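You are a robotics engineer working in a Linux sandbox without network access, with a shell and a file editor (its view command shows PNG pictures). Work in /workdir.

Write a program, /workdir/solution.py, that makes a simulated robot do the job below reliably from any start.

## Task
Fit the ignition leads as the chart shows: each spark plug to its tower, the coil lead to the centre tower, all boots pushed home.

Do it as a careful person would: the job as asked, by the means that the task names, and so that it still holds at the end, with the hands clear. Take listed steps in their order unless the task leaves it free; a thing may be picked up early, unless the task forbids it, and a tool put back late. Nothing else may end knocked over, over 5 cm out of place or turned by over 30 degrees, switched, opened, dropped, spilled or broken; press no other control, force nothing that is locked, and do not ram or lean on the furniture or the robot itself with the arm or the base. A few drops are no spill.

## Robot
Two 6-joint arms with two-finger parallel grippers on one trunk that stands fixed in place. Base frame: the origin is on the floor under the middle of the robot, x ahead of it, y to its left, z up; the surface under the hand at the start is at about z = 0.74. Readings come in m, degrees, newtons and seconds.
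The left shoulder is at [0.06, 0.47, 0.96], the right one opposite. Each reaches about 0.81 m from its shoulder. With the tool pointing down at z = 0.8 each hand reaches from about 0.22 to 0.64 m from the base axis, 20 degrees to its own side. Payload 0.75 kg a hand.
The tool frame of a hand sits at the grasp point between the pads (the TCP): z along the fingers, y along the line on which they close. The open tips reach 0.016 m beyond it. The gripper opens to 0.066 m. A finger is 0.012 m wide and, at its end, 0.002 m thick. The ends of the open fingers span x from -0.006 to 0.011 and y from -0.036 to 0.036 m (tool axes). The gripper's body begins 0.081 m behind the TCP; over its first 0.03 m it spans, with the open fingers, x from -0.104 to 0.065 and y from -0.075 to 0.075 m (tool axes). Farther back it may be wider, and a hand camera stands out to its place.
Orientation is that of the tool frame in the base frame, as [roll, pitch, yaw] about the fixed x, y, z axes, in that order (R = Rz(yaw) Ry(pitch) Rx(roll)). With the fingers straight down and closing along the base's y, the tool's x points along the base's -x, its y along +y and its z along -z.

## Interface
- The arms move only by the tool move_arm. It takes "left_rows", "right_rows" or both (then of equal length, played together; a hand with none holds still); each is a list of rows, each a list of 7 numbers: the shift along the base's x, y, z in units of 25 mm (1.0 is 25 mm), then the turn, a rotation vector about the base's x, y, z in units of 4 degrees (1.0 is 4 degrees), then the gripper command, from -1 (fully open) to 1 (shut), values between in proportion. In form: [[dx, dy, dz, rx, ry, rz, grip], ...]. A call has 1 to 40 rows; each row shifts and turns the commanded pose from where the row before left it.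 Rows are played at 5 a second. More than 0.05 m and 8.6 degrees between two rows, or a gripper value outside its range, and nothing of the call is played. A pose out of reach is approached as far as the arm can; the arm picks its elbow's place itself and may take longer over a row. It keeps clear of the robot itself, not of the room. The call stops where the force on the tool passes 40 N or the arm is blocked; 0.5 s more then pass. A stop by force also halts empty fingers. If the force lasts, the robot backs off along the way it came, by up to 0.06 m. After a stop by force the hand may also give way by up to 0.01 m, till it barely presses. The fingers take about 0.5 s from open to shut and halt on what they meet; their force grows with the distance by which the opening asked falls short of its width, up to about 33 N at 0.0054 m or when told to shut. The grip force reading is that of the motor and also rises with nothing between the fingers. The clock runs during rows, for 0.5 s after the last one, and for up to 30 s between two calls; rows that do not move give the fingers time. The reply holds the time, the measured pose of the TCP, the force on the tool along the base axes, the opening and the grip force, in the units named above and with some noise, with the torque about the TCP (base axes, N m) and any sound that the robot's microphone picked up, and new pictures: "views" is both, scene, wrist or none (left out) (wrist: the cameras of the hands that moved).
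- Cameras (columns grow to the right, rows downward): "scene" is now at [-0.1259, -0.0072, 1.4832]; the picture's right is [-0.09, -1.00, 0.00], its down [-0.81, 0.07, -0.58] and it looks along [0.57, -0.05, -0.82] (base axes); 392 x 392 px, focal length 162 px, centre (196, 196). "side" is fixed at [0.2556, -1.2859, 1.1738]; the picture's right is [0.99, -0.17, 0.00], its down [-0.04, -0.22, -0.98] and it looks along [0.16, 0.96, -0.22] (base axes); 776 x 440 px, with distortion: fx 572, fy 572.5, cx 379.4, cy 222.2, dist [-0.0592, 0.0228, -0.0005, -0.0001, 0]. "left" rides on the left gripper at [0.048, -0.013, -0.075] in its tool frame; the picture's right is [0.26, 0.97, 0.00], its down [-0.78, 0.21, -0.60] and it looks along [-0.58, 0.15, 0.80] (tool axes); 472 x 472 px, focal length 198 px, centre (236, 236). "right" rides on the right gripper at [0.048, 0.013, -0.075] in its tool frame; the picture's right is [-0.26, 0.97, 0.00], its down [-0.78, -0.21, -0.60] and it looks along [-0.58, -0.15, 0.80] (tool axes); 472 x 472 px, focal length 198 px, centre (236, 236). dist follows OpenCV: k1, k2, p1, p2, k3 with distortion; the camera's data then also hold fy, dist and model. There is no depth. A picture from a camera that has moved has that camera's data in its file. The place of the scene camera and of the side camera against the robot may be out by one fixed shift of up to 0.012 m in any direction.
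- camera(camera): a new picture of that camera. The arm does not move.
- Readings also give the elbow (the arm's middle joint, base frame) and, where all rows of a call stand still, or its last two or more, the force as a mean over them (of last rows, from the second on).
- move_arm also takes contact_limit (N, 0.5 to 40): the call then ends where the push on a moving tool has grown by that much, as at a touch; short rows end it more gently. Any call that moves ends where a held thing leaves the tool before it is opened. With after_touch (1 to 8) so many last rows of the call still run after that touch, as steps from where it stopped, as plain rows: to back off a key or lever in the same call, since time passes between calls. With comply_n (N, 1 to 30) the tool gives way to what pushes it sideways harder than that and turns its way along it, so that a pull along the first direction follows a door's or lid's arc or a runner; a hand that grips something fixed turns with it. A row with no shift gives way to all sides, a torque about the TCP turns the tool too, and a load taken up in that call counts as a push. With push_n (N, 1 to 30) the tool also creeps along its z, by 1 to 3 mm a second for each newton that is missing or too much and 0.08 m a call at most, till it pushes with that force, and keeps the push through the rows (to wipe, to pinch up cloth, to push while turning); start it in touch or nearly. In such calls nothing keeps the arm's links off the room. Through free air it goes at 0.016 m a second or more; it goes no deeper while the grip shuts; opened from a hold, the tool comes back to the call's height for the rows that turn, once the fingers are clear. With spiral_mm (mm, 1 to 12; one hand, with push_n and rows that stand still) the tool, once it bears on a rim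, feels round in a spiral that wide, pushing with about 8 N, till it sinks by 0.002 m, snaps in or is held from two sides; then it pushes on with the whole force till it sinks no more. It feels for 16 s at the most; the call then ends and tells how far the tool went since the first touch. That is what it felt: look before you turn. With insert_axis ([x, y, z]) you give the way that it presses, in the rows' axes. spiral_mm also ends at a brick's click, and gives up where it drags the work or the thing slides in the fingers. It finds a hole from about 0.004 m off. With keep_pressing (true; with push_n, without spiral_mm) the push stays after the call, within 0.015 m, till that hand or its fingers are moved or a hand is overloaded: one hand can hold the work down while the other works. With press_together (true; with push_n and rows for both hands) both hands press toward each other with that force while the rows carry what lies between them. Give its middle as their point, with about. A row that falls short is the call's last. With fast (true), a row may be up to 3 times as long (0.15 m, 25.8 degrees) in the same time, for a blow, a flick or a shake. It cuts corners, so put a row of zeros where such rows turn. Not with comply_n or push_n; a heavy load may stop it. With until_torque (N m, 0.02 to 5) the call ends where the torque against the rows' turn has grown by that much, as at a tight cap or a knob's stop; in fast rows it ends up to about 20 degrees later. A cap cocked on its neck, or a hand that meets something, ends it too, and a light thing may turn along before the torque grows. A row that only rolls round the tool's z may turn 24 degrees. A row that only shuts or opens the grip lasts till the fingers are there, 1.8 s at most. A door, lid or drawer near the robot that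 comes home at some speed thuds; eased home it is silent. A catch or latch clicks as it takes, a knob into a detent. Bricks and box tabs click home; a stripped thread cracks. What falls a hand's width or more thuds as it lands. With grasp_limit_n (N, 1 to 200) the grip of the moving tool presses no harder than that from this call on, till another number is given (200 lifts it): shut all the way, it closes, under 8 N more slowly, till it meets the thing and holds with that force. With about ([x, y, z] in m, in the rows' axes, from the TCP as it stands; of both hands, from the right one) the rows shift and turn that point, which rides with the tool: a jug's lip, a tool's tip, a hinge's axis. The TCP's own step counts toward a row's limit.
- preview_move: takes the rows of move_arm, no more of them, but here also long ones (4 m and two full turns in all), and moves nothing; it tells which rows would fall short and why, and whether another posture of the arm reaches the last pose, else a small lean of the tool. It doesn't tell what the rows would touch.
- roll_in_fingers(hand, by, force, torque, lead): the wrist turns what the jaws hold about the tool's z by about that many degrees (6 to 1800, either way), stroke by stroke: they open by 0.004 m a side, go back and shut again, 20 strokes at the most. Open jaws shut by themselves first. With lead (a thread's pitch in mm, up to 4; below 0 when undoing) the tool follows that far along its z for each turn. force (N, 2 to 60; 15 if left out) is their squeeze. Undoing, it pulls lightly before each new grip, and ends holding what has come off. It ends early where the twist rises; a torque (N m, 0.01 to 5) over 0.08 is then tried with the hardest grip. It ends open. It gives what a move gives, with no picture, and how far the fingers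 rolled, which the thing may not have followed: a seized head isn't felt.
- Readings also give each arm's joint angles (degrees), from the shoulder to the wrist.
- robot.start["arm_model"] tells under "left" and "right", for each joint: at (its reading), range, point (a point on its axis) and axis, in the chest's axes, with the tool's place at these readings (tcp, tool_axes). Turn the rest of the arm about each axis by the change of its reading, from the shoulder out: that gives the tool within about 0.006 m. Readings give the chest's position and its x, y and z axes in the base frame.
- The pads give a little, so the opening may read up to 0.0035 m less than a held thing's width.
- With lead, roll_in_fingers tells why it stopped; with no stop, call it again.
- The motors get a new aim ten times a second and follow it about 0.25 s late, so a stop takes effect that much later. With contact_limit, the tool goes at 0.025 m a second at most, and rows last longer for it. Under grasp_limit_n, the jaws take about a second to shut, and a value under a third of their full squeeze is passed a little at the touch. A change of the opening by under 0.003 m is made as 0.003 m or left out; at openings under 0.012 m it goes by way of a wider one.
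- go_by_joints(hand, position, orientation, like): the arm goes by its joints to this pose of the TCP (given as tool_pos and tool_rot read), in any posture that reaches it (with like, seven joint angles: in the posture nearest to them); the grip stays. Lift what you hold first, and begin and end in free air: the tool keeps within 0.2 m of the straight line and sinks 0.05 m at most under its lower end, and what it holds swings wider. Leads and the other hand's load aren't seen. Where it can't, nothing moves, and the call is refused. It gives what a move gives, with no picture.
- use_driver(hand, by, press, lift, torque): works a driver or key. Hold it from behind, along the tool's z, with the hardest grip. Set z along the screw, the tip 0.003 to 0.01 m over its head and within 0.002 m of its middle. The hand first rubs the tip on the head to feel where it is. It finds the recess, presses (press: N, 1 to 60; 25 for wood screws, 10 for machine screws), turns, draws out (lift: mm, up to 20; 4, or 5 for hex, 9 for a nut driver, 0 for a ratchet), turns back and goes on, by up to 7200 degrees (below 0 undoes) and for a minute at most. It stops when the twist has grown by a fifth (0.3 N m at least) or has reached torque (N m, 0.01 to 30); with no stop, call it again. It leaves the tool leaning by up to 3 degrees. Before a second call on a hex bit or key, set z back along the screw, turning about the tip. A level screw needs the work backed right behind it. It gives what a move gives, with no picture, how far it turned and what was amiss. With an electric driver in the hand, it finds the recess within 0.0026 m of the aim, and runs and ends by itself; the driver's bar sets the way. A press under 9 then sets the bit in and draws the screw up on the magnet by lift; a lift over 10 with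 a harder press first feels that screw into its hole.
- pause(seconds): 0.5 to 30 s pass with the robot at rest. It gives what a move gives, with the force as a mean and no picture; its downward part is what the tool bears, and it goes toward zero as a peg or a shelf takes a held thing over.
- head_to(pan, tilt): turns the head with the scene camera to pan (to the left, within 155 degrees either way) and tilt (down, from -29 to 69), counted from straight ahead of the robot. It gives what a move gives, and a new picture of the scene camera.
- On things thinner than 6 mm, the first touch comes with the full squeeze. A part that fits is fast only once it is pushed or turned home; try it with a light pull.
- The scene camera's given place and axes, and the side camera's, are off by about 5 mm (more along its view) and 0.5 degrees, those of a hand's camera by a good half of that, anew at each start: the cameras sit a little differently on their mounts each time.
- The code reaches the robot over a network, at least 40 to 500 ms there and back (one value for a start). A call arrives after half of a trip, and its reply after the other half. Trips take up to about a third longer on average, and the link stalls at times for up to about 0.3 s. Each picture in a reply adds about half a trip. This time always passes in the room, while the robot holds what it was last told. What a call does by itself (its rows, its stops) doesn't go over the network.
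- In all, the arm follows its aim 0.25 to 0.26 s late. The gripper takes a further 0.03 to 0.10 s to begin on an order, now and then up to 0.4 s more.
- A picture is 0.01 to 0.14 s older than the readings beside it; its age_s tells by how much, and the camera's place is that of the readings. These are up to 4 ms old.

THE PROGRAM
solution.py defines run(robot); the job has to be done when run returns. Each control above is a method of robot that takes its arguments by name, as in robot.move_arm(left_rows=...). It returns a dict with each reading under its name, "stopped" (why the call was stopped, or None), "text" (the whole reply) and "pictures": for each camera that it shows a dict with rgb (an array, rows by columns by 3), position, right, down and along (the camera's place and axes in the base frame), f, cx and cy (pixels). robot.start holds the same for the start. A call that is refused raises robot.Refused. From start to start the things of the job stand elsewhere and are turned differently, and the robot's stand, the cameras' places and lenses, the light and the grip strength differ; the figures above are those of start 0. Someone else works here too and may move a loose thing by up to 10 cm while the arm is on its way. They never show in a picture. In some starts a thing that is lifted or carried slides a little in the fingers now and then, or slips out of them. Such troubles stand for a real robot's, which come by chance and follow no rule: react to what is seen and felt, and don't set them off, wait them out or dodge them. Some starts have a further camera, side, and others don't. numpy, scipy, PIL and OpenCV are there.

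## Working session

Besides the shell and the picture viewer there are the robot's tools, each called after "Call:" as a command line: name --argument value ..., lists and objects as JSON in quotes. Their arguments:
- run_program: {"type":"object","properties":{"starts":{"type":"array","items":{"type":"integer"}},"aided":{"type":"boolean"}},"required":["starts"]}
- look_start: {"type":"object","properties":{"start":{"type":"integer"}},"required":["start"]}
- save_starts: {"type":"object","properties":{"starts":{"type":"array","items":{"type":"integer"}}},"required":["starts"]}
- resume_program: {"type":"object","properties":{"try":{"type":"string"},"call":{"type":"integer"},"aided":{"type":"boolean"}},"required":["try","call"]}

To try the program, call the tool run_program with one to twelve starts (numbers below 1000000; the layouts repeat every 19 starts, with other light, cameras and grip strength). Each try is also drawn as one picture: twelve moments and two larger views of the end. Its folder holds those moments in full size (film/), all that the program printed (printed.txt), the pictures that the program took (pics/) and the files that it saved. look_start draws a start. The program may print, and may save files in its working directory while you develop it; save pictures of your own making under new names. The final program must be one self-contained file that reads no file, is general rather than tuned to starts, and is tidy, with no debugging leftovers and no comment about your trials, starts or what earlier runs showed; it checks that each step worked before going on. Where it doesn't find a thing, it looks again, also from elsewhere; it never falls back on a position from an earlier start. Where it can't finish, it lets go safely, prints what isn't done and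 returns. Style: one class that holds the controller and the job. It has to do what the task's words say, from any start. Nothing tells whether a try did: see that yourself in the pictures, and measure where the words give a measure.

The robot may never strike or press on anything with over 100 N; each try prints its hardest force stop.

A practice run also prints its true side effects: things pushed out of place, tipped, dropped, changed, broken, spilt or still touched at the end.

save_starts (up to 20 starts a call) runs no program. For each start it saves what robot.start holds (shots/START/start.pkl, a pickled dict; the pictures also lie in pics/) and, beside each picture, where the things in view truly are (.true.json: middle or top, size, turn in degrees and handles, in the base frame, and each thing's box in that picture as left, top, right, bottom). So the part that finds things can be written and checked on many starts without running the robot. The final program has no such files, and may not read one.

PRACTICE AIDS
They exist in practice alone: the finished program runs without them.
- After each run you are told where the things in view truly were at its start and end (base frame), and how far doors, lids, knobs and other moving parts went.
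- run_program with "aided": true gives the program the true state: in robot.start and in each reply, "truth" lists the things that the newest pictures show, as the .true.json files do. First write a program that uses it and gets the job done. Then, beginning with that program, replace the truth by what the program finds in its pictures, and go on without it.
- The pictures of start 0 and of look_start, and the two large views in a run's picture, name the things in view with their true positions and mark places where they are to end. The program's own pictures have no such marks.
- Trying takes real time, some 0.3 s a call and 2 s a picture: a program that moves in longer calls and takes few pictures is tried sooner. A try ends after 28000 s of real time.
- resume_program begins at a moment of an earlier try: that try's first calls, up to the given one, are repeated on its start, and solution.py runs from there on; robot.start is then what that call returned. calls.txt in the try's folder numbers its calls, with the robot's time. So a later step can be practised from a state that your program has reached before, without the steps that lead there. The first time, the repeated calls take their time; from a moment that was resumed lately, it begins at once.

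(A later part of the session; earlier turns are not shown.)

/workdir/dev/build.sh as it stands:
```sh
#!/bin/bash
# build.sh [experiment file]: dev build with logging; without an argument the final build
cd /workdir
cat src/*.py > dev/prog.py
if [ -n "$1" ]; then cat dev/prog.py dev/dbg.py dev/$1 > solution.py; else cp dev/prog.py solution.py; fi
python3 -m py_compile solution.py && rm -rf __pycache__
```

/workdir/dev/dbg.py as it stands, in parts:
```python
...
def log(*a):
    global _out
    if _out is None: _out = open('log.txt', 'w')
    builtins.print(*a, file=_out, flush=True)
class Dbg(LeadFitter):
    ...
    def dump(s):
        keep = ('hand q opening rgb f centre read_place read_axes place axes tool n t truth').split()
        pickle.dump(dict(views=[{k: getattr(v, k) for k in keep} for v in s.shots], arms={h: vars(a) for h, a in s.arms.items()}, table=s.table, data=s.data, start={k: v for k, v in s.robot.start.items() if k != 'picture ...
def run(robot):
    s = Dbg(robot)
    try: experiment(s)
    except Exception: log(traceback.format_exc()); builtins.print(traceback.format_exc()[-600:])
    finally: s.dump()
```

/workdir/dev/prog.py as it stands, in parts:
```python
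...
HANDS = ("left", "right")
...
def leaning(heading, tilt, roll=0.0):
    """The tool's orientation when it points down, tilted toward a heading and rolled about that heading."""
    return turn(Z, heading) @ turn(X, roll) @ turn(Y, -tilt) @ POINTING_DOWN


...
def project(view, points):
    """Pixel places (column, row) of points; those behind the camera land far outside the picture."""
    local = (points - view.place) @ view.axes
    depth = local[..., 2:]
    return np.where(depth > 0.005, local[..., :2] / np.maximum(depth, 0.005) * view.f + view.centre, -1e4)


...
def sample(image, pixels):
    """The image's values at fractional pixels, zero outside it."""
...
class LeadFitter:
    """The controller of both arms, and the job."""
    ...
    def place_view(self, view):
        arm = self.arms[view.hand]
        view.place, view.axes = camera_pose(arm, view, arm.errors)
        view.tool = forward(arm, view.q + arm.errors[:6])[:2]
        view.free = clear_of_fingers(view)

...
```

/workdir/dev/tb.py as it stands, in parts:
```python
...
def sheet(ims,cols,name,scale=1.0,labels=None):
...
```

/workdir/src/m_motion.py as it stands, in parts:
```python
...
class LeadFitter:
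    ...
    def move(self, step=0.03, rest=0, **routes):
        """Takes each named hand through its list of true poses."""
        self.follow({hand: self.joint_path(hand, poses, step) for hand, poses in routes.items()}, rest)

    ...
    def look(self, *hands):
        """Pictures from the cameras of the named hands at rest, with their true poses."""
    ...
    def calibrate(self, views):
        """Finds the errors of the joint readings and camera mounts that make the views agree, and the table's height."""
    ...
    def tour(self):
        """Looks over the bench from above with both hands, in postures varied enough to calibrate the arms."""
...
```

Call:
run_program --starts '[4]'

```text
start 4: the program ran to its end; ended at 95 s after 59 calls; force stops 0; side effects: none; picture: runs/006_start4/film.png
truly, at the start (base frame, m): plug lead middle [0.408, 0.13, 0.747]; plug boot middle [0.357, 0.395, 0.749], turned 9.0 degrees; tower boot middle [0.456, -0.127, 0.751], turned -178.0 degrees; plug lead middle [0.354, -0.013, 0.745]; plug boot middle [0.354, 0.257, 0.749], turned 0.0 degrees; tower boot middle [0.354, -0.275, 0.75], turned 180.0 degrees; plug lead middle [0.399, 0.095, 0.75]; plug boot middle [0.435, 0.362, 0.749], turned 172.0 degrees; tower boot middle [0.39, -0.167, 0.75], turned 180.0 degrees; plug lead middle [0.428, 0.005, 0.745]; plug boot middle [0.45, 0.273, 0.749], turned -3.0 degrees; tower boot middle [0.4, -0.255, 0.75], turned 178.0 degrees; coil lead middle [0.44, -0.405, 0.753]; tower boot middle [0.354, -0.363, 0.75], turned 89.0 degrees
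truly, at the end (base frame, m): plug lead middle [0.408, 0.13, 0.747]; plug boot middle [0.357, 0.395, 0.749], turned 9.0 degrees; tower boot middle [0.456, -0.127, 0.751], turned -178.0 degrees; plug lead middle [0.354, -0.013, 0.745]; plug boot middle [0.354, 0.257, 0.749], turned 0.0 degrees; tower boot middle [0.354, -0.275, 0.75], turned 180.0 degrees; plug lead middle [0.399, 0.095, 0.75]; plug boot middle [0.435, 0.362, 0.749], turned 172.0 degrees; tower boot middle [0.39, -0.167, 0.75], turned 180.0 degrees; plug lead middle [0.428, 0.005, 0.745]; plug boot middle [0.45, 0.273, 0.749], turned -3.0 degrees; tower boot middle [0.4, -0.255, 0.75], turned 178.0 degrees; coil lead middle [0.44, -0.405, 0.753]; tower boot middle [0.354, -0.363, 0.75], turned 89.0 degrees
```

```bash
cd /workdir; cat $(ls -d runs/* | tail -1)/log.txt
```

```text
calib 3.5153753757476807 0.7407793879287792 [array([-1.32, -0.25,  0.02,  1.85,  1.33, -1.78, -0.94, -2.03, -3.88, -0.19,  0.07,  0.1 ]), array([ 2.46,  0.01, -0.22, -4.68, -2.87, -2.93, -0.06,  0.02,  1.89, -0.15,  0.16,  0.09])]
0.044 0.0439 0.0439
0.022 0.0221 0.0221
0 0.0 0.0
skip -90 -35
  70.3 0 right err [-1.4 -0.   0.6] [-1.2  0.1  0.7] F [-6.0, -4.7, -0.6] open 0.03
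  71.1 1 right err [ 0.8 -0.2 -0.3] [-0.3 -0.1 -0.2] F [5.2, 4.6, -0.5] open 0.03
  71.9 2 right err [ 0.5  0.1 -0.7] [ 0.1  0.  -0.3] F [5.1, 5.8, -1.5] open 0.03
  72.7 3 right err [ 0.1  0.1 -0.5] [-0.   0.  -0.2] F [4.6, 4.6, -2.3] open 0.03
  75.5 0 right err [-0.3 -0.2 -0. ] [ 0.9 -0.2  0.1] F [5.6, 6.0, -0.6] open 0.03
  76.3 1 right err [-0.1 -1.2 -0.5] [-0.  -0.1  0.5] F [-4.3, -4.8, -1.5] open 0.03
  77.1 2 right err [-0.1  0.1  0.1] [-0.2 -0.   0.1] F [-3.7, -4.9, -1.3] open 0.03
  77.9 3 right err [-0.6  0.4  0.5] [ 0.   0.1 -0.3] F [2.7, 3.0, -1.7] open 0.03
  80.8 0 right err [ 0.9  0.8 -0.7] [-0.9  0.4  0.7] F [-6.0, -6.6, -1.5] open 0.03
  81.5 1 right err [ 0.   1.3 -0.9] [-0.2  0.1 -0.1] F [5.7, 6.4, 1.4] open 0.03
  82.4 2 right err [-0.3  0.7  0.4] [ 0.2 -0.1 -0.3] F [5.5, 6.8, 0.2] open 0.03
  83.2 3 right err [-0.2 -1.4  0.4] [ 0.2  0.  -0.4] F [5.5, 7.1, 0.6] open 0.03
  84.6 0 right err [-1.8  2.8  3.1] [ 0.3 -0.3  0.2] F [4.5, 4.3, 1.0] open 0.03
  85.4 1 right err [ 0.8 -0.7 -1.4] [-0.  -0.1  0.2] F [-0.4, 0.5, 1.4] open 0.03
  86.2 2 right err [-0.2 -0.7 -1.3] [-0.1  0.3 -0.1] F [-1.2, -0.6, -3.8] open 0.03
  87.0 3 right err [ 0.7 -0.   0.6] [ 0.1 -0.2  0.1] F [0.5, 1.6, -2.8] open 0.03
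  88.4 0 right err [ 0.9 -1.8 -0. ] [-0.  -0.3 -0.2] F [1.1, 2.3, 2.7] open 0.03
  89.2 1 right err [-0.4 -0.8 -1.5] [-0.1  0.2  0.2] F [-3.8, -4.5, -1.0] open 0.03
  90.0 2 right err [0.5 0.9 0.8] [ 0.1 -0.1 -0.1] F [-0.3, -0.8, -2.7] open 0.03
  90.8 3 right err [0.6 0.9 0.5] [ 0.2 -0.1 -0. ] F [5.5, 5.0, -0.8] open 0.03
  92.2 0 right err [-0.3 -1.3  3. ] [ 0.5 -0.2 -0.5] F [2.8, 5.6, 0.1] open 0.03
  93.0 1 right err [-0.8  0.2 -1.5] [-0.1  0.   0.5] F [-1.7, -3.7, 0.2] open 0.03
  93.8 2 right err [-0.8 -1.3 -1.7] [-0.3  0.2  0.1] F [-3.0, -2.4, -1.0] open 0.03
  94.6 3 right err [0.4 0.2 3.4] [ 0.2  0.  -0.4] F [-0.1, -0.5, -3.7] open 0.03
```

```bash
cd /workdir/dev; cat > dv.py <<'EOF'
import sys, glob, pickle, time
sys.path.insert(0,'/workdir/dev')
from prog import *
import prog
from tb import sheet
np.set_printoptions(precision=4, suppress=True, linewidth=170)
def load(run=None):
    d=sorted(glob.glob(f'/workdir/runs/*{run or ""}*/dump.pkl'))[-1] if not (run and run.startswith('/')) else run
    D=pickle.load(open(d,'rb'))
    s=LeadFitter.__new__(LeadFitter); s.arms={h:Record(**a) for h,a in D['arms'].items()}; s.table=D['table']; s.data=D['data']; s.dir=d[:-9]
    V=[Record(**v,features=None) for v in D['views']]
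    for v in V: s.place_view(v)
    return s,V
def plane(v,o,ex,ey,w,h,res):
    G=np.array(o)+np.arange(w)[None,:,None]*res*np.array(ex)+np.arange(h)[:,None,None]*res*np.array(ey)
    return sample(v.rgb,project(v,G))
def grid(im,step):
    im=im.copy()
    for k in range(0,im.shape[1],step): im[::4,k]=(0,255,0) if k%(5*step) else (255,255,0)
    for k in range(0,im.shape[0],step): im[k,::4]=(0,255,0) if k%(5*step) else (255,255,0)
    return im
def bright(im,g=.6): return (255*(im/255.)**g).astype(np.uint8)
EOF
python3 -c "
from dv import *
s,V=load('006')
sheet([bright(V[i].rgb) for i in (14,16,18,20,22,23,24,25,26)],3,'a',labels=(14,16,18,20,22,23,24,25,26))
"
```

```text
(no output)
```

View /workdir/v/a.png

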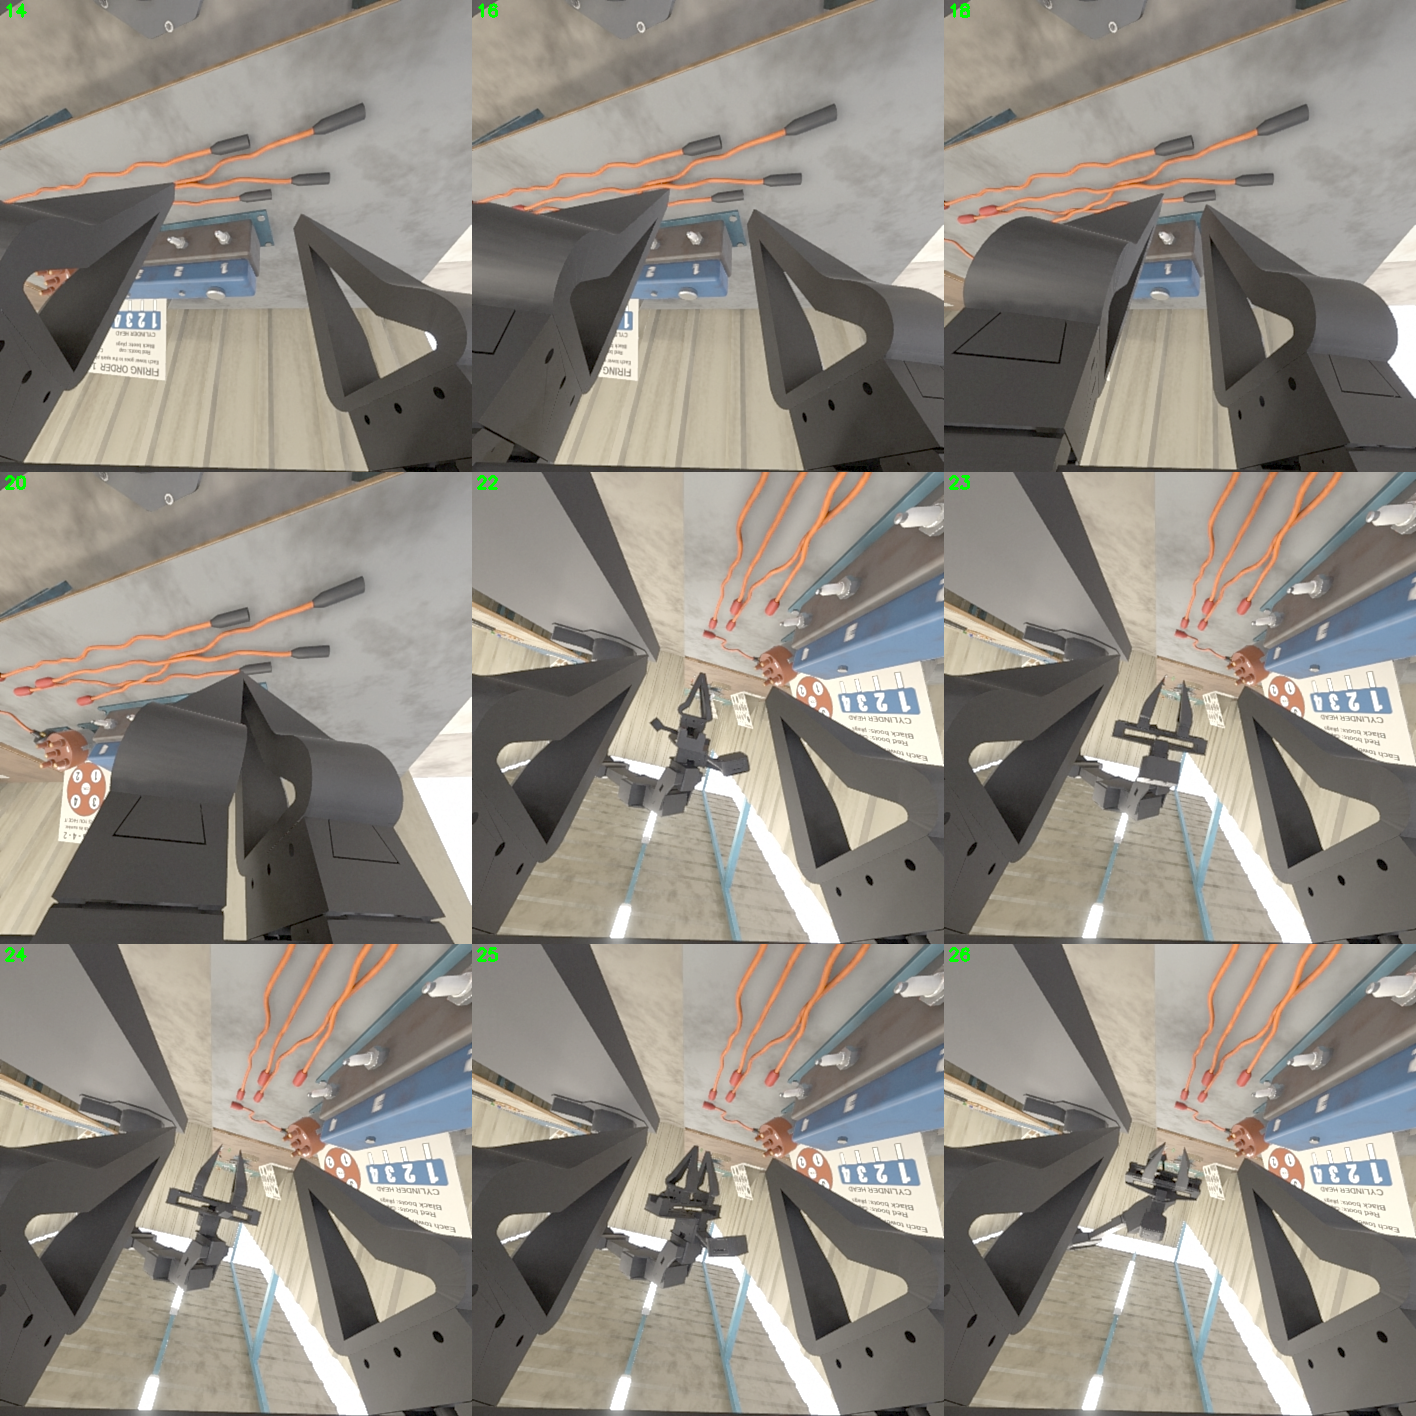

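```bash
cd /workdir/dev; python3 -c "
from dv import *
s,V=load('006')
ims=[]
for i,ax in ((22,0),(23,1),(24,1)):
    p,R=s.data[i]; print(R.T@(V[i].place-p))
    ims.append(grid(bright(plane(V[i],p+R@(-.125*np.eye(3)[ax]-.2*Z),R[:,ax],R[:,2],500,460,.0005)),20))
sheet(ims,3,'a')
"
```

```text
[ 0.0248  0.3312 -0.0508]
[-0.3309  0.0243 -0.0403]
[ 0.3291 -0.0148 -0.0572]
```

View /workdir/v/a.png

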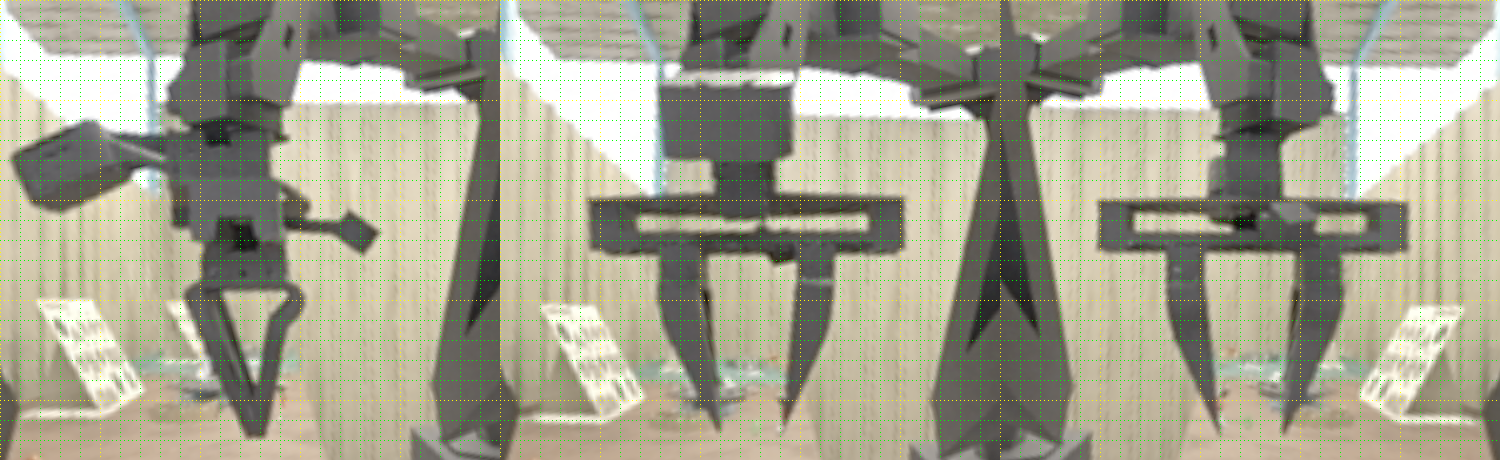

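```bash
cd /workdir
cat > dev/x2.py <<'EOF'
def experiment(s):
    V = s.tour(); t = time.time()
    s.calibrate(V); log('calib', time.time() - t, s.table, [np.r_[np.degrees(a.errors[:6]), a.errors[6:9]*1000, np.degrees(a.errors[9:])].round(2) for a in s.arms.values()])
    A = np.array
    for l, r in (((A([.43,.22,.93]), leaning(-20,-15)), (A([.45,-.28,.93]), leaning(35,0))),
                 ((A([.38,.18,.86]), leaning(0,10,-10)), (A([.45,-.22,.92]), leaning(0,10))),
                 ((A([.37,.05,.87]), leaning(-10,12,-20)), (A([.48,-.22,.94]), leaning(0,-10,15))),
                 ((A([.42,.07,.93]), leaning(-30,-5,-15)), (A([.44,-.19,.93]), leaning(-25,5)))):
        s.move(left=[l], right=[r]); V += s.look(*HANDS)
    s.calibrate(V); log('calib', time.time() - t, s.table, [np.r_[np.degrees(a.errors[:6]), a.errors[6:9]*1000, np.degrees(a.errors[9:])].round(2) for a in s.arms.values()])
EOF
dev/build.sh x2.py
```

```text
(no output)
```

Call:
run_program --starts '[2,3,5,7,11,13,14,16]'

```text
start 2: the program ran to its end; ended at 45 s after 24 calls; force stops 0; side effects: none; picture: runs/007_start2/film.png
truly, at the start (base frame, m): plug lead middle [0.311, 0.043, 0.745]; plug boot middle [0.305, 0.313, 0.749], turned 1.0 degrees; tower boot middle [0.317, -0.219, 0.75], turned -179.0 degrees; plug lead middle [0.354, -0.013, 0.745]; plug boot middle [0.354, 0.257, 0.749], turned 0.0 degrees; tower boot middle [0.354, -0.275, 0.75], turned 180.0 degrees; plug lead middle [0.357, 0.133, 0.746]; plug boot middle [0.364, 0.391, 0.749], turned 14.0 degrees; tower boot middle [0.244, -0.091, 0.732], turned 102.0 degrees; plug lead middle [0.46, -0.038, 0.745]; plug boot middle [0.416, 0.229, 0.749], turned 11.0 degrees; tower boot middle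 [0.505, -0.295, 0.75], turned -167.0 degrees; coil lead middle [0.45, -0.416, 0.754]; tower boot middle [0.359, -0.386, 0.75], turned 88.0 degrees
truly, at the end (base frame, m): plug lead middle [0.311, 0.043, 0.745]; plug boot middle [0.305, 0.313, 0.749], turned 1.0 degrees; tower boot middle [0.317, -0.219, 0.75], turned -179.0 degrees; plug lead middle [0.354, -0.013, 0.745]; plug boot middle [0.354, 0.257, 0.749], turned 0.0 degrees; tower boot middle [0.354, -0.275, 0.75], turned 180.0 degrees; plug lead middle [0.357, 0.133, 0.746]; plug boot middle [0.364, 0.391, 0.749], turned 14.0 degrees; tower boot middle [0.244, -0.091, 0.732], turned 102.0 degrees; plug lead middle [0.46, -0.038, 0.745]; plug boot middle [0.416, 0.229, 0.749], turned 11.0 degrees; tower boot middle [0.505, -0.295, 0.75], turned -167.0 degrees; coil lead middle [0.45, -0.416, 0.754]; tower boot middle [0.359, -0.386, 0.75], turned 88.0 degrees; firing order chart middle [0.791, -0.163, 0.873], turned -77.0 degrees

start 3: the program ran to its end; ended at 41 s after 24 calls; force stops 0; side effects: none; picture: runs/007_start3/film.png
truly, at the start (base frame, m): plug lead middle [0.311, 0.06, 0.745]; plug boot middle [0.308, 0.33, 0.749], turned 0.0 degrees; tower boot middle [0.313, -0.202, 0.75], turned -180.0 degrees; plug lead middle [0.345, -0.019, 0.745]; plug boot middle [0.357, 0.251, 0.749], turned -3.0 degrees; tower boot middle [0.333, -0.281, 0.75], turned 177.0 degrees; plug lead middle [0.442, 0.073, 0.749]; plug boot middle [0.445, 0.343, 0.749], turned -180.0 degrees; tower boot middle [0.439, -0.188, 0.751], turned 18.0 degrees; plug lead middle [0.486, -0.047, 0.75]; plug boot middle [0.432, 0.218, 0.75], turned -162.0 degrees; tower boot middle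 [0.537, -0.304, 0.75], turned -172.0 degrees; coil lead middle [0.424, -0.39, 0.753]; tower boot middle [0.333, -0.341, 0.75], turned 94.0 degrees
truly, at the end (base frame, m): plug lead middle [0.311, 0.06, 0.745]; plug boot middle [0.308, 0.33, 0.749], turned 0.0 degrees; tower boot middle [0.313, -0.202, 0.75], turned -180.0 degrees; plug lead middle [0.345, -0.019, 0.745]; plug boot middle [0.357, 0.251, 0.749], turned -3.0 degrees; tower boot middle [0.333, -0.281, 0.75], turned 177.0 degrees; plug lead middle [0.442, 0.073, 0.749]; plug boot middle [0.445, 0.343, 0.749], turned -180.0 degrees; tower boot middle [0.439, -0.188, 0.751], turned 18.0 degrees; plug lead middle [0.486, -0.047, 0.75]; plug boot middle [0.432, 0.218, 0.75], turned -162.0 degrees; tower boot middle [0.537, -0.304, 0.75], turned -172.0 degrees; coil lead middle [0.424, -0.39, 0.753]; tower boot middle [0.333, -0.341, 0.75], turned 94.0 degrees; firing order chart middle [0.772, -0.161, 0.873], turned -89.0 degrees

start 5: the program ran to its end; ended at 39 s after 24 calls; force stops 0; side effects: none; picture: runs/007_start5/film.png
truly, at the start (base frame, m): plug lead middle [0.318, 0.085, 0.745]; plug boot middle [0.326, 0.355, 0.749], turned -2.0 degrees; tower boot middle [0.31, -0.177, 0.75], turned 178.0 degrees; plug lead middle [0.355, -0.017, 0.745]; plug boot middle [0.358, 0.253, 0.749], turned -1.0 degrees; tower boot middle [0.351, -0.279, 0.75], turned 179.0 degrees; plug lead middle [0.434, 0.059, 0.747]; plug boot middle [0.448, 0.322, 0.749], turned 7.0 degrees; tower boot middle [0.339, -0.179, 0.751], turned 153.0 degrees; plug lead middle [0.456, -0.034, 0.745]; plug boot middle [0.42, 0.234, 0.75], turned -162.0 degrees; tower boot middle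 [0.473, -0.295, 0.751], turned 17.0 degrees; coil lead middle [0.423, -0.4, 0.753]; tower boot middle [0.32, -0.364, 0.75], turned 96.0 degrees
truly, at the end (base frame, m): plug lead middle [0.318, 0.085, 0.745]; plug boot middle [0.326, 0.355, 0.749], turned -2.0 degrees; tower boot middle [0.31, -0.177, 0.75], turned 178.0 degrees; plug lead middle [0.355, -0.017, 0.745]; plug boot middle [0.358, 0.253, 0.749], turned -1.0 degrees; tower boot middle [0.351, -0.279, 0.75], turned 179.0 degrees; plug lead middle [0.434, 0.059, 0.747]; plug boot middle [0.448, 0.322, 0.749], turned 7.0 degrees; tower boot middle [0.339, -0.179, 0.751], turned 153.0 degrees; plug lead middle [0.456, -0.034, 0.745]; plug boot middle [0.42, 0.234, 0.75], turned -162.0 degrees; tower boot middle [0.473, -0.295, 0.751], turned 17.0 degrees; coil lead middle [0.423, -0.4, 0.753]; tower boot middle [0.32, -0.364, 0.75], turned 96.0 degrees; firing order chart middle [0.786, -0.283, 0.873], turned -105.0 degrees

start 7: the program ran to its end; ended at 42 s after 24 calls; force stops 0; side effects: none; picture: runs/007_start7/film.png
truly, at the start (base frame, m): plug lead middle [0.323, 0.09, 0.745]; plug boot middle [0.331, 0.36, 0.749], turned -2.0 degrees; tower boot middle [0.316, -0.172, 0.75], turned 178.0 degrees; plug lead middle [0.347, -0.022, 0.745]; plug boot middle [0.352, 0.248, 0.749], turned -1.0 degrees; tower boot middle [0.341, -0.284, 0.75], turned 179.0 degrees; plug lead middle [0.382, 0.065, 0.745]; plug boot middle [0.379, 0.335, 0.749], turned 1.0 degrees; tower boot middle [0.384, -0.197, 0.75], turned -179.0 degrees; plug lead middle [0.414, -0.058, 0.745]; plug boot middle [0.412, 0.212, 0.749], turned 0.0 degrees; tower boot middle [0.416,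 -0.32, 0.75], turned -180.0 degrees; coil lead middle [0.445, -0.413, 0.754]; tower boot middle [0.355, -0.376, 0.75], turned 85.0 degrees
truly, at the end (base frame, m): plug lead middle [0.323, 0.09, 0.745]; plug boot middle [0.331, 0.36, 0.749], turned -2.0 degrees; tower boot middle [0.316, -0.172, 0.75], turned 178.0 degrees; plug lead middle [0.347, -0.022, 0.745]; plug boot middle [0.352, 0.248, 0.749], turned -1.0 degrees; tower boot middle [0.341, -0.284, 0.75], turned 179.0 degrees; plug lead middle [0.382, 0.065, 0.745]; plug boot middle [0.379, 0.335, 0.749], turned 1.0 degrees; tower boot middle [0.384, -0.197, 0.75], turned -179.0 degrees; plug lead middle [0.414, -0.058, 0.745]; plug boot middle [0.412, 0.212, 0.749], turned 0.0 degrees; tower boot middle [0.416, -0.32, 0.75], turned -180.0 degrees; coil lead middle [0.445, -0.413, 0.754]; tower boot middle [0.355, -0.376, 0.75], turned 85.0 degrees; firing order chart middle [0.799, -0.167, 0.873], turned -75.0 degrees

start 11: the program ran to its end; ended at 43 s after 24 calls; force stops 0; side effects: none; picture: runs/007_start11/film.png
truly, at the start (base frame, m): plug lead middle [0.314, 0.155, 0.745]; plug boot middle [0.324, 0.425, 0.749], turned -2.0 degrees; tower boot middle [0.305, -0.107, 0.75], turned 178.0 degrees; plug lead middle [0.338, -0.029, 0.746]; plug boot middle [0.389, 0.236, 0.755], turned -17.0 degrees; tower boot middle [0.315, -0.289, 0.75], turned 176.0 degrees; plug lead middle [0.42, 0.154, 0.745]; plug boot middle [0.371, 0.42, 0.749], turned 10.0 degrees; tower boot middle [0.468, -0.103, 0.75], turned -170.0 degrees; plug lead middle [0.381, 0.07, 0.745]; plug boot middle [0.283, 0.32, 0.75], turned 26.0 degrees; tower boot middle [0.454, -0.181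, 0.75], turned -165.0 degrees; coil lead middle [0.449, -0.411, 0.753]; tower boot middle [0.366, -0.375, 0.75], turned 91.0 degrees
truly, at the end (base frame, m): plug lead middle [0.314, 0.155, 0.745]; plug boot middle [0.324, 0.425, 0.749], turned -2.0 degrees; tower boot middle [0.305, -0.107, 0.75], turned 178.0 degrees; plug lead middle [0.338, -0.029, 0.746]; plug boot middle [0.389, 0.236, 0.755], turned -17.0 degrees; tower boot middle [0.315, -0.289, 0.75], turned 176.0 degrees; plug lead middle [0.42, 0.154, 0.745]; plug boot middle [0.371, 0.42, 0.749], turned 10.0 degrees; tower boot middle [0.468, -0.103, 0.75], turned -170.0 degrees; plug lead middle [0.381, 0.07, 0.745]; plug boot middle [0.283, 0.32, 0.75], turned 26.0 degrees; tower boot middle [0.454, -0.181, 0.75], turned -165.0 degrees; coil lead middle [0.449, -0.411, 0.753]; tower boot middle [0.366, -0.375, 0.75], turned 91.0 degrees; firing order chart middle [0.858, -0.146, 0.873], turned -97.0 degrees

start 13: the program ran to its end; ended at 43 s after 24 calls; force stops 0; side effects: none; picture: runs/007_start13/film.png
truly, at the start (base frame, m): plug lead middle [0.319, 0.12, 0.745]; plug boot middle [0.316, 0.39, 0.749], turned 0.0 degrees; tower boot middle [0.321, -0.142, 0.75], turned -179.0 degrees; plug lead middle [0.353, -0.013, 0.745]; plug boot middle [0.337, 0.256, 0.749], turned 8.0 degrees; tower boot middle [0.354, -0.275, 0.75], turned 180.0 degrees; plug lead middle [0.375, 0.093, 0.754]; plug boot middle [0.402, 0.348, 0.753], turned -178.0 degrees; tower boot middle [0.471, -0.137, 0.751], turned -142.0 degrees; plug lead middle [0.412, 0.043, 0.745]; plug boot middle [0.368, 0.307, 0.749], turned 20.0 degrees; tower boot middle [0.42, -0.218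, 0.75], turned -177.0 degrees; coil lead middle [0.412, -0.38, 0.753]; tower boot middle [0.311, -0.326, 0.75], turned 92.0 degrees
truly, at the end (base frame, m): plug lead middle [0.319, 0.12, 0.745]; plug boot middle [0.316, 0.39, 0.749], turned 0.0 degrees; tower boot middle [0.321, -0.142, 0.75], turned -179.0 degrees; plug lead middle [0.353, -0.013, 0.745]; plug boot middle [0.337, 0.256, 0.749], turned 8.0 degrees; tower boot middle [0.354, -0.275, 0.75], turned 180.0 degrees; plug lead middle [0.375, 0.093, 0.754]; plug boot middle [0.402, 0.348, 0.753], turned -178.0 degrees; tower boot middle [0.471, -0.137, 0.751], turned -142.0 degrees; plug lead middle [0.412, 0.043, 0.745]; plug boot middle [0.368, 0.307, 0.749], turned 20.0 degrees; tower boot middle [0.42, -0.218, 0.75], turned -177.0 degrees; coil lead middle [0.412, -0.38, 0.753]; tower boot middle [0.311, -0.326, 0.75], turned 92.0 degrees; firing order chart middle [0.776, -0.244, 0.873], turned -80.0 degrees

start 14: the program ran to its end; ended at 38 s after 24 calls; force stops 0; side effects: none; picture: runs/007_start14/film.png
truly, at the start (base frame, m): plug lead middle [0.301, 0.024, 0.745]; plug boot middle [0.301, 0.294, 0.749], turned 0.0 degrees; tower boot middle [0.3, -0.238, 0.75], turned 180.0 degrees; plug lead middle [0.354, -0.013, 0.745]; plug boot middle [0.354, 0.257, 0.749], turned 0.0 degrees; tower boot middle [0.354, -0.275, 0.75], turned -180.0 degrees; plug lead middle [0.429, 0.074, 0.745]; plug boot middle [0.413, 0.343, 0.749], turned 3.0 degrees; tower boot middle [0.447, -0.188, 0.75], turned -176.0 degrees; plug lead middle [0.391, -0.013, 0.747]; plug boot middle [0.36, 0.254, 0.768], turned 32.0 degrees; tower boot middle [0.404, -0.274, 0.75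], turned -179.0 degrees; coil lead middle [0.444, -0.409, 0.753]; tower boot middle [0.356, -0.377, 0.75], turned 95.0 degrees
truly, at the end (base frame, m): plug lead middle [0.301, 0.024, 0.745]; plug boot middle [0.301, 0.294, 0.749], turned 0.0 degrees; tower boot middle [0.3, -0.238, 0.75], turned 180.0 degrees; plug lead middle [0.354, -0.013, 0.745]; plug boot middle [0.354, 0.257, 0.749], turned 0.0 degrees; tower boot middle [0.354, -0.275, 0.75], turned -180.0 degrees; plug lead middle [0.429, 0.074, 0.745]; plug boot middle [0.413, 0.343, 0.749], turned 3.0 degrees; tower boot middle [0.447, -0.188, 0.75], turned -176.0 degrees; plug lead middle [0.391, -0.013, 0.747]; plug boot middle [0.36, 0.254, 0.768], turned 32.0 degrees; tower boot middle [0.404, -0.274, 0.75], turned -179.0 degrees; coil lead middle [0.444, -0.409, 0.753]; tower boot middle [0.356, -0.377, 0.75], turned 95.0 degrees; firing order chart middle [0.805, -0.249, 0.873], turned -76.0 degrees

start 16: the program ran to its end; ended at 37 s after 24 calls; force stops 0; side effects: none; picture: runs/007_start16/film.png
truly, at the start (base frame, m): plug lead middle [0.32, 0.094, 0.745]; plug boot middle [0.336, 0.364, 0.749], turned -3.0 degrees; tower boot middle [0.304, -0.167, 0.75], turned 177.0 degrees; plug lead middle [0.359, -0.023, 0.745]; plug boot middle [0.36, 0.247, 0.749], turned 0.0 degrees; tower boot middle [0.358, -0.285, 0.75], turned 180.0 degrees; plug lead middle [0.403, 0.15, 0.748]; plug boot middle [0.484, 0.393, 0.749], turned -3.0 degrees; tower boot middle [0.222, -0.016, 0.728], turned 72.0 degrees; plug lead middle [0.45, -0.096, 0.745]; plug boot middle [0.42, 0.173, 0.749], turned 6.0 degrees; tower boot middle [0.483, -0.356, 0.75], turned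 -169.0 degrees; coil lead middle [0.425, -0.399, 0.753]; tower boot middle [0.327, -0.361, 0.75], turned 97.0 degrees
truly, at the end (base frame, m): plug lead middle [0.32, 0.094, 0.745]; plug boot middle [0.336, 0.364, 0.749], turned -3.0 degrees; tower boot middle [0.304, -0.167, 0.75], turned 177.0 degrees; plug lead middle [0.359, -0.023, 0.745]; plug boot middle [0.36, 0.247, 0.749], turned 0.0 degrees; tower boot middle [0.358, -0.285, 0.75], turned 180.0 degrees; plug lead middle [0.403, 0.15, 0.748]; plug boot middle [0.484, 0.393, 0.749], turned -3.0 degrees; tower boot middle [0.222, -0.016, 0.728], turned 72.0 degrees; plug lead middle [0.45, -0.096, 0.745]; plug boot middle [0.42, 0.173, 0.749], turned 6.0 degrees; tower boot middle [0.483, -0.356, 0.75], turned -169.0 degrees; coil lead middle [0.425, -0.399, 0.753]; tower boot middle [0.327, -0.361, 0.75], turned 97.0 degrees; firing order chart middle [0.822, -0.165, 0.873], turned -92.0 degrees
```

```bash
cd /workdir; tail -n 5 runs/007*/log.txt | cut -c1-260
```

```text
==> runs/007_start11/log.txt <==
calib 9.409724950790405 0.7377561922568278 [array([ 0.56,  0.23,  0.22, -2.21,  0.55, -3.02, -2.85,  1.57, -3.48, -0.04,  0.02,  0.08]), array([ 0.07,  0.47, -0.4 ,  0.56,  0.32, -0.01,  3.4 , -0.61,  3.49,  0.15,  0.12,  0.05])]
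calib 25.749226331710815 0.7380104311645493 [array([ 0.55,  0.45,  0.05, -2.22,  0.61, -2.99, -2.72,  1.6 , -3.91, -0.09,  0.  ,  0.09]), array([ 0.09,  0.48, -0.44,  0.58,  0.37, -0.04,  3.41, -0.62,  4.09,  0.14,  0.13,  0.05])]

==> runs/007_start13/log.txt <==
calib 8.28164553642273 0.7413327584278666 [array([-0.16, -0.39,  0.49, -1.34,  2.01,  3.16, -1.87,  1.84,  2.3 , -0.09, -0.  , -0.02]), array([ 1.82, -0.09,  0.02, -2.39, -1.71, -4.89, -0.06,  2.04, -0.47,  0.11, -0.19, -0.2 ])]
calib 31.52992820739746 0.741429684250794 [array([-0.22, -0.07,  0.28, -1.33,  2.09,  3.07, -1.56,  2.21,  1.94, -0.07, -0.04, -0.05]), array([ 1.86, -0.07, -0.01, -2.4 , -1.68, -4.88, -0.21,  1.92, -0.73,  0.07, -0.17, -0.18])]

==> runs/007_start14/log.txt <==
calib 10.334190607070923 0.7386608925205442 [array([-0.82,  0.  ,  0.24, -0.17,  1.12, -3.1 , -3.35,  1.68, -3.9 , -0.19, -0.  ,  0.08]), array([-0.29,  0.12,  0.18,  2.92, -3.01, -1.64, -2.16, -1.86,  5.35, -0.05,  0.18,  0.13])]
calib 26.612051010131836 0.7390624435203871 [array([-0.81, -0.07,  0.21, -0.16,  1.2 , -3.11, -3.2 ,  1.51, -3.9 , -0.2 , -0.02,  0.07]), array([-0.16, -0.02,  0.25,  2.93, -3.03, -1.59, -1.75, -2.09,  5.95, -0.1 ,  0.16,  0.09])]

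==> runs/007_start16/log.txt <==
calib 8.74451756477356 0.7390502975093014 [array([-1.22, -0.35,  0.38,  2.98,  0.99,  0.39, -1.43, -1.24,  5.26, -0.09,  0.02,  0.02]), array([ 0.48, -0.01,  0.38, -0.92, -0.06, -0.89,  5.17,  0.41, -0.16,  0.01,  0.07, -0.02])]
calib 23.20559525489807 0.7387290966438385 [array([-1.17, -0.18,  0.24,  2.97,  1.09,  0.41, -1.22, -0.98,  5.15, -0.09, -0.  , -0.  ]), array([ 0.47, -0.03,  0.46, -0.9 , -0.1 , -0.85,  5.16,  0.87,  0.05,  0.1 ,  0.07, -0.02])]

==> runs/007_start2/log.txt <==
calib 8.135047912597656 0.7399959775582913 [array([ 1.39,  0.03, -0.  , -3.49, -0.12,  1.31, -1.6 ,  0.4 , -3.08,  0.  , -0.23, -0.18]), array([ 1.09, -0.04,  0.27, -3.21,  0.  ,  1.2 , -0.74, -0.17,  2.25,  0.2 , -0.11, -0.06])]
calib 29.77289128303528 0.7394075031361024 [array([ 1.38,  0.1 ,  0.12, -3.5 , -0.32,  1.32, -1.89, -0.25, -3.01, -0.01, -0.2 , -0.16]), array([ 1.12,  0.02,  0.3 , -3.2 , -0.02,  1.21, -0.73, -0.42,  2.35,  0.19, -0.11, -0.07])]

==> runs/007_start3/log.txt <==
calib 8.54345417022705 0.7379960215267676 [array([ 0.79,  0.41, -0.08, -0.91, -1.27,  3.59,  3.1 ,  2.63, -2.61, -0.07, -0.14, -0.16]), array([ 0.66,  0.59, -0.36, -3.08,  1.67,  0.58,  3.52,  2.45, -1.11, -0.15,  0.01, -0.03])]
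calib 23.454237699508667 0.738624408406504 [array([ 0.81,  0.43, -0.15, -0.92, -1.23,  3.62,  3.14,  2.84, -2.75, -0.07, -0.14, -0.16]), array([ 0.72,  0.45, -0.31, -3.06,  1.67,  0.55,  3.3 ,  3.33, -1.17, -0.04,  0.03, -0.02])]

==> runs/007_start5/log.txt <==
calib 7.1479716300964355 0.7409504363506999 [array([-1.04, -0.33,  0.12,  2.73,  0.23, -1.1 , -2.  , -0.67, -1.21, -0.14,  0.04,  0.08]), array([ 0.  , -0.03, -0.18,  0.55, -0.63, -4.82,  2.83, -0.64,  5.61,  0.06,  0.19,  0.04])]
calib 23.121553421020508 0.7411652899709705 [array([-1.04, -0.26,  0.01,  2.72,  0.31, -1.11, -1.66, -0.85, -1.55, -0.18,  0.02,  0.08]), array([-0.01, -0.14, -0.11,  0.55, -0.64, -4.79,  2.57, -0.65,  5.45,  0.05,  0.21,  0.05])]

==> runs/007_start7/log.txt <==
calib 8.821786403656006 0.7381536450964701 [array([ 0.28,  0.42, -0.29,  0.27, -2.55, -1.14,  0.76,  1.93,  2.4 ,  0.2 , -0.09, -0.06]), array([ 0.14,  0.51, -0.08, -1.46, -1.62, -0.84, -0.32,  0.93,  0.78, -0.18, -0.16, -0.15])]
calib 28.66227102279663 0.7373780854545398 [array([ 0.26,  0.23, -0.08,  0.31, -2.64, -1.16,  0.63,  1.01,  3.11,  0.19, -0.1 , -0.06]), array([ 0.16,  0.51, -0.02, -1.46, -1.66, -0.8 , -0.09,  0.4 ,  1.07, -0.22, -0.16, -0.18])]
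```

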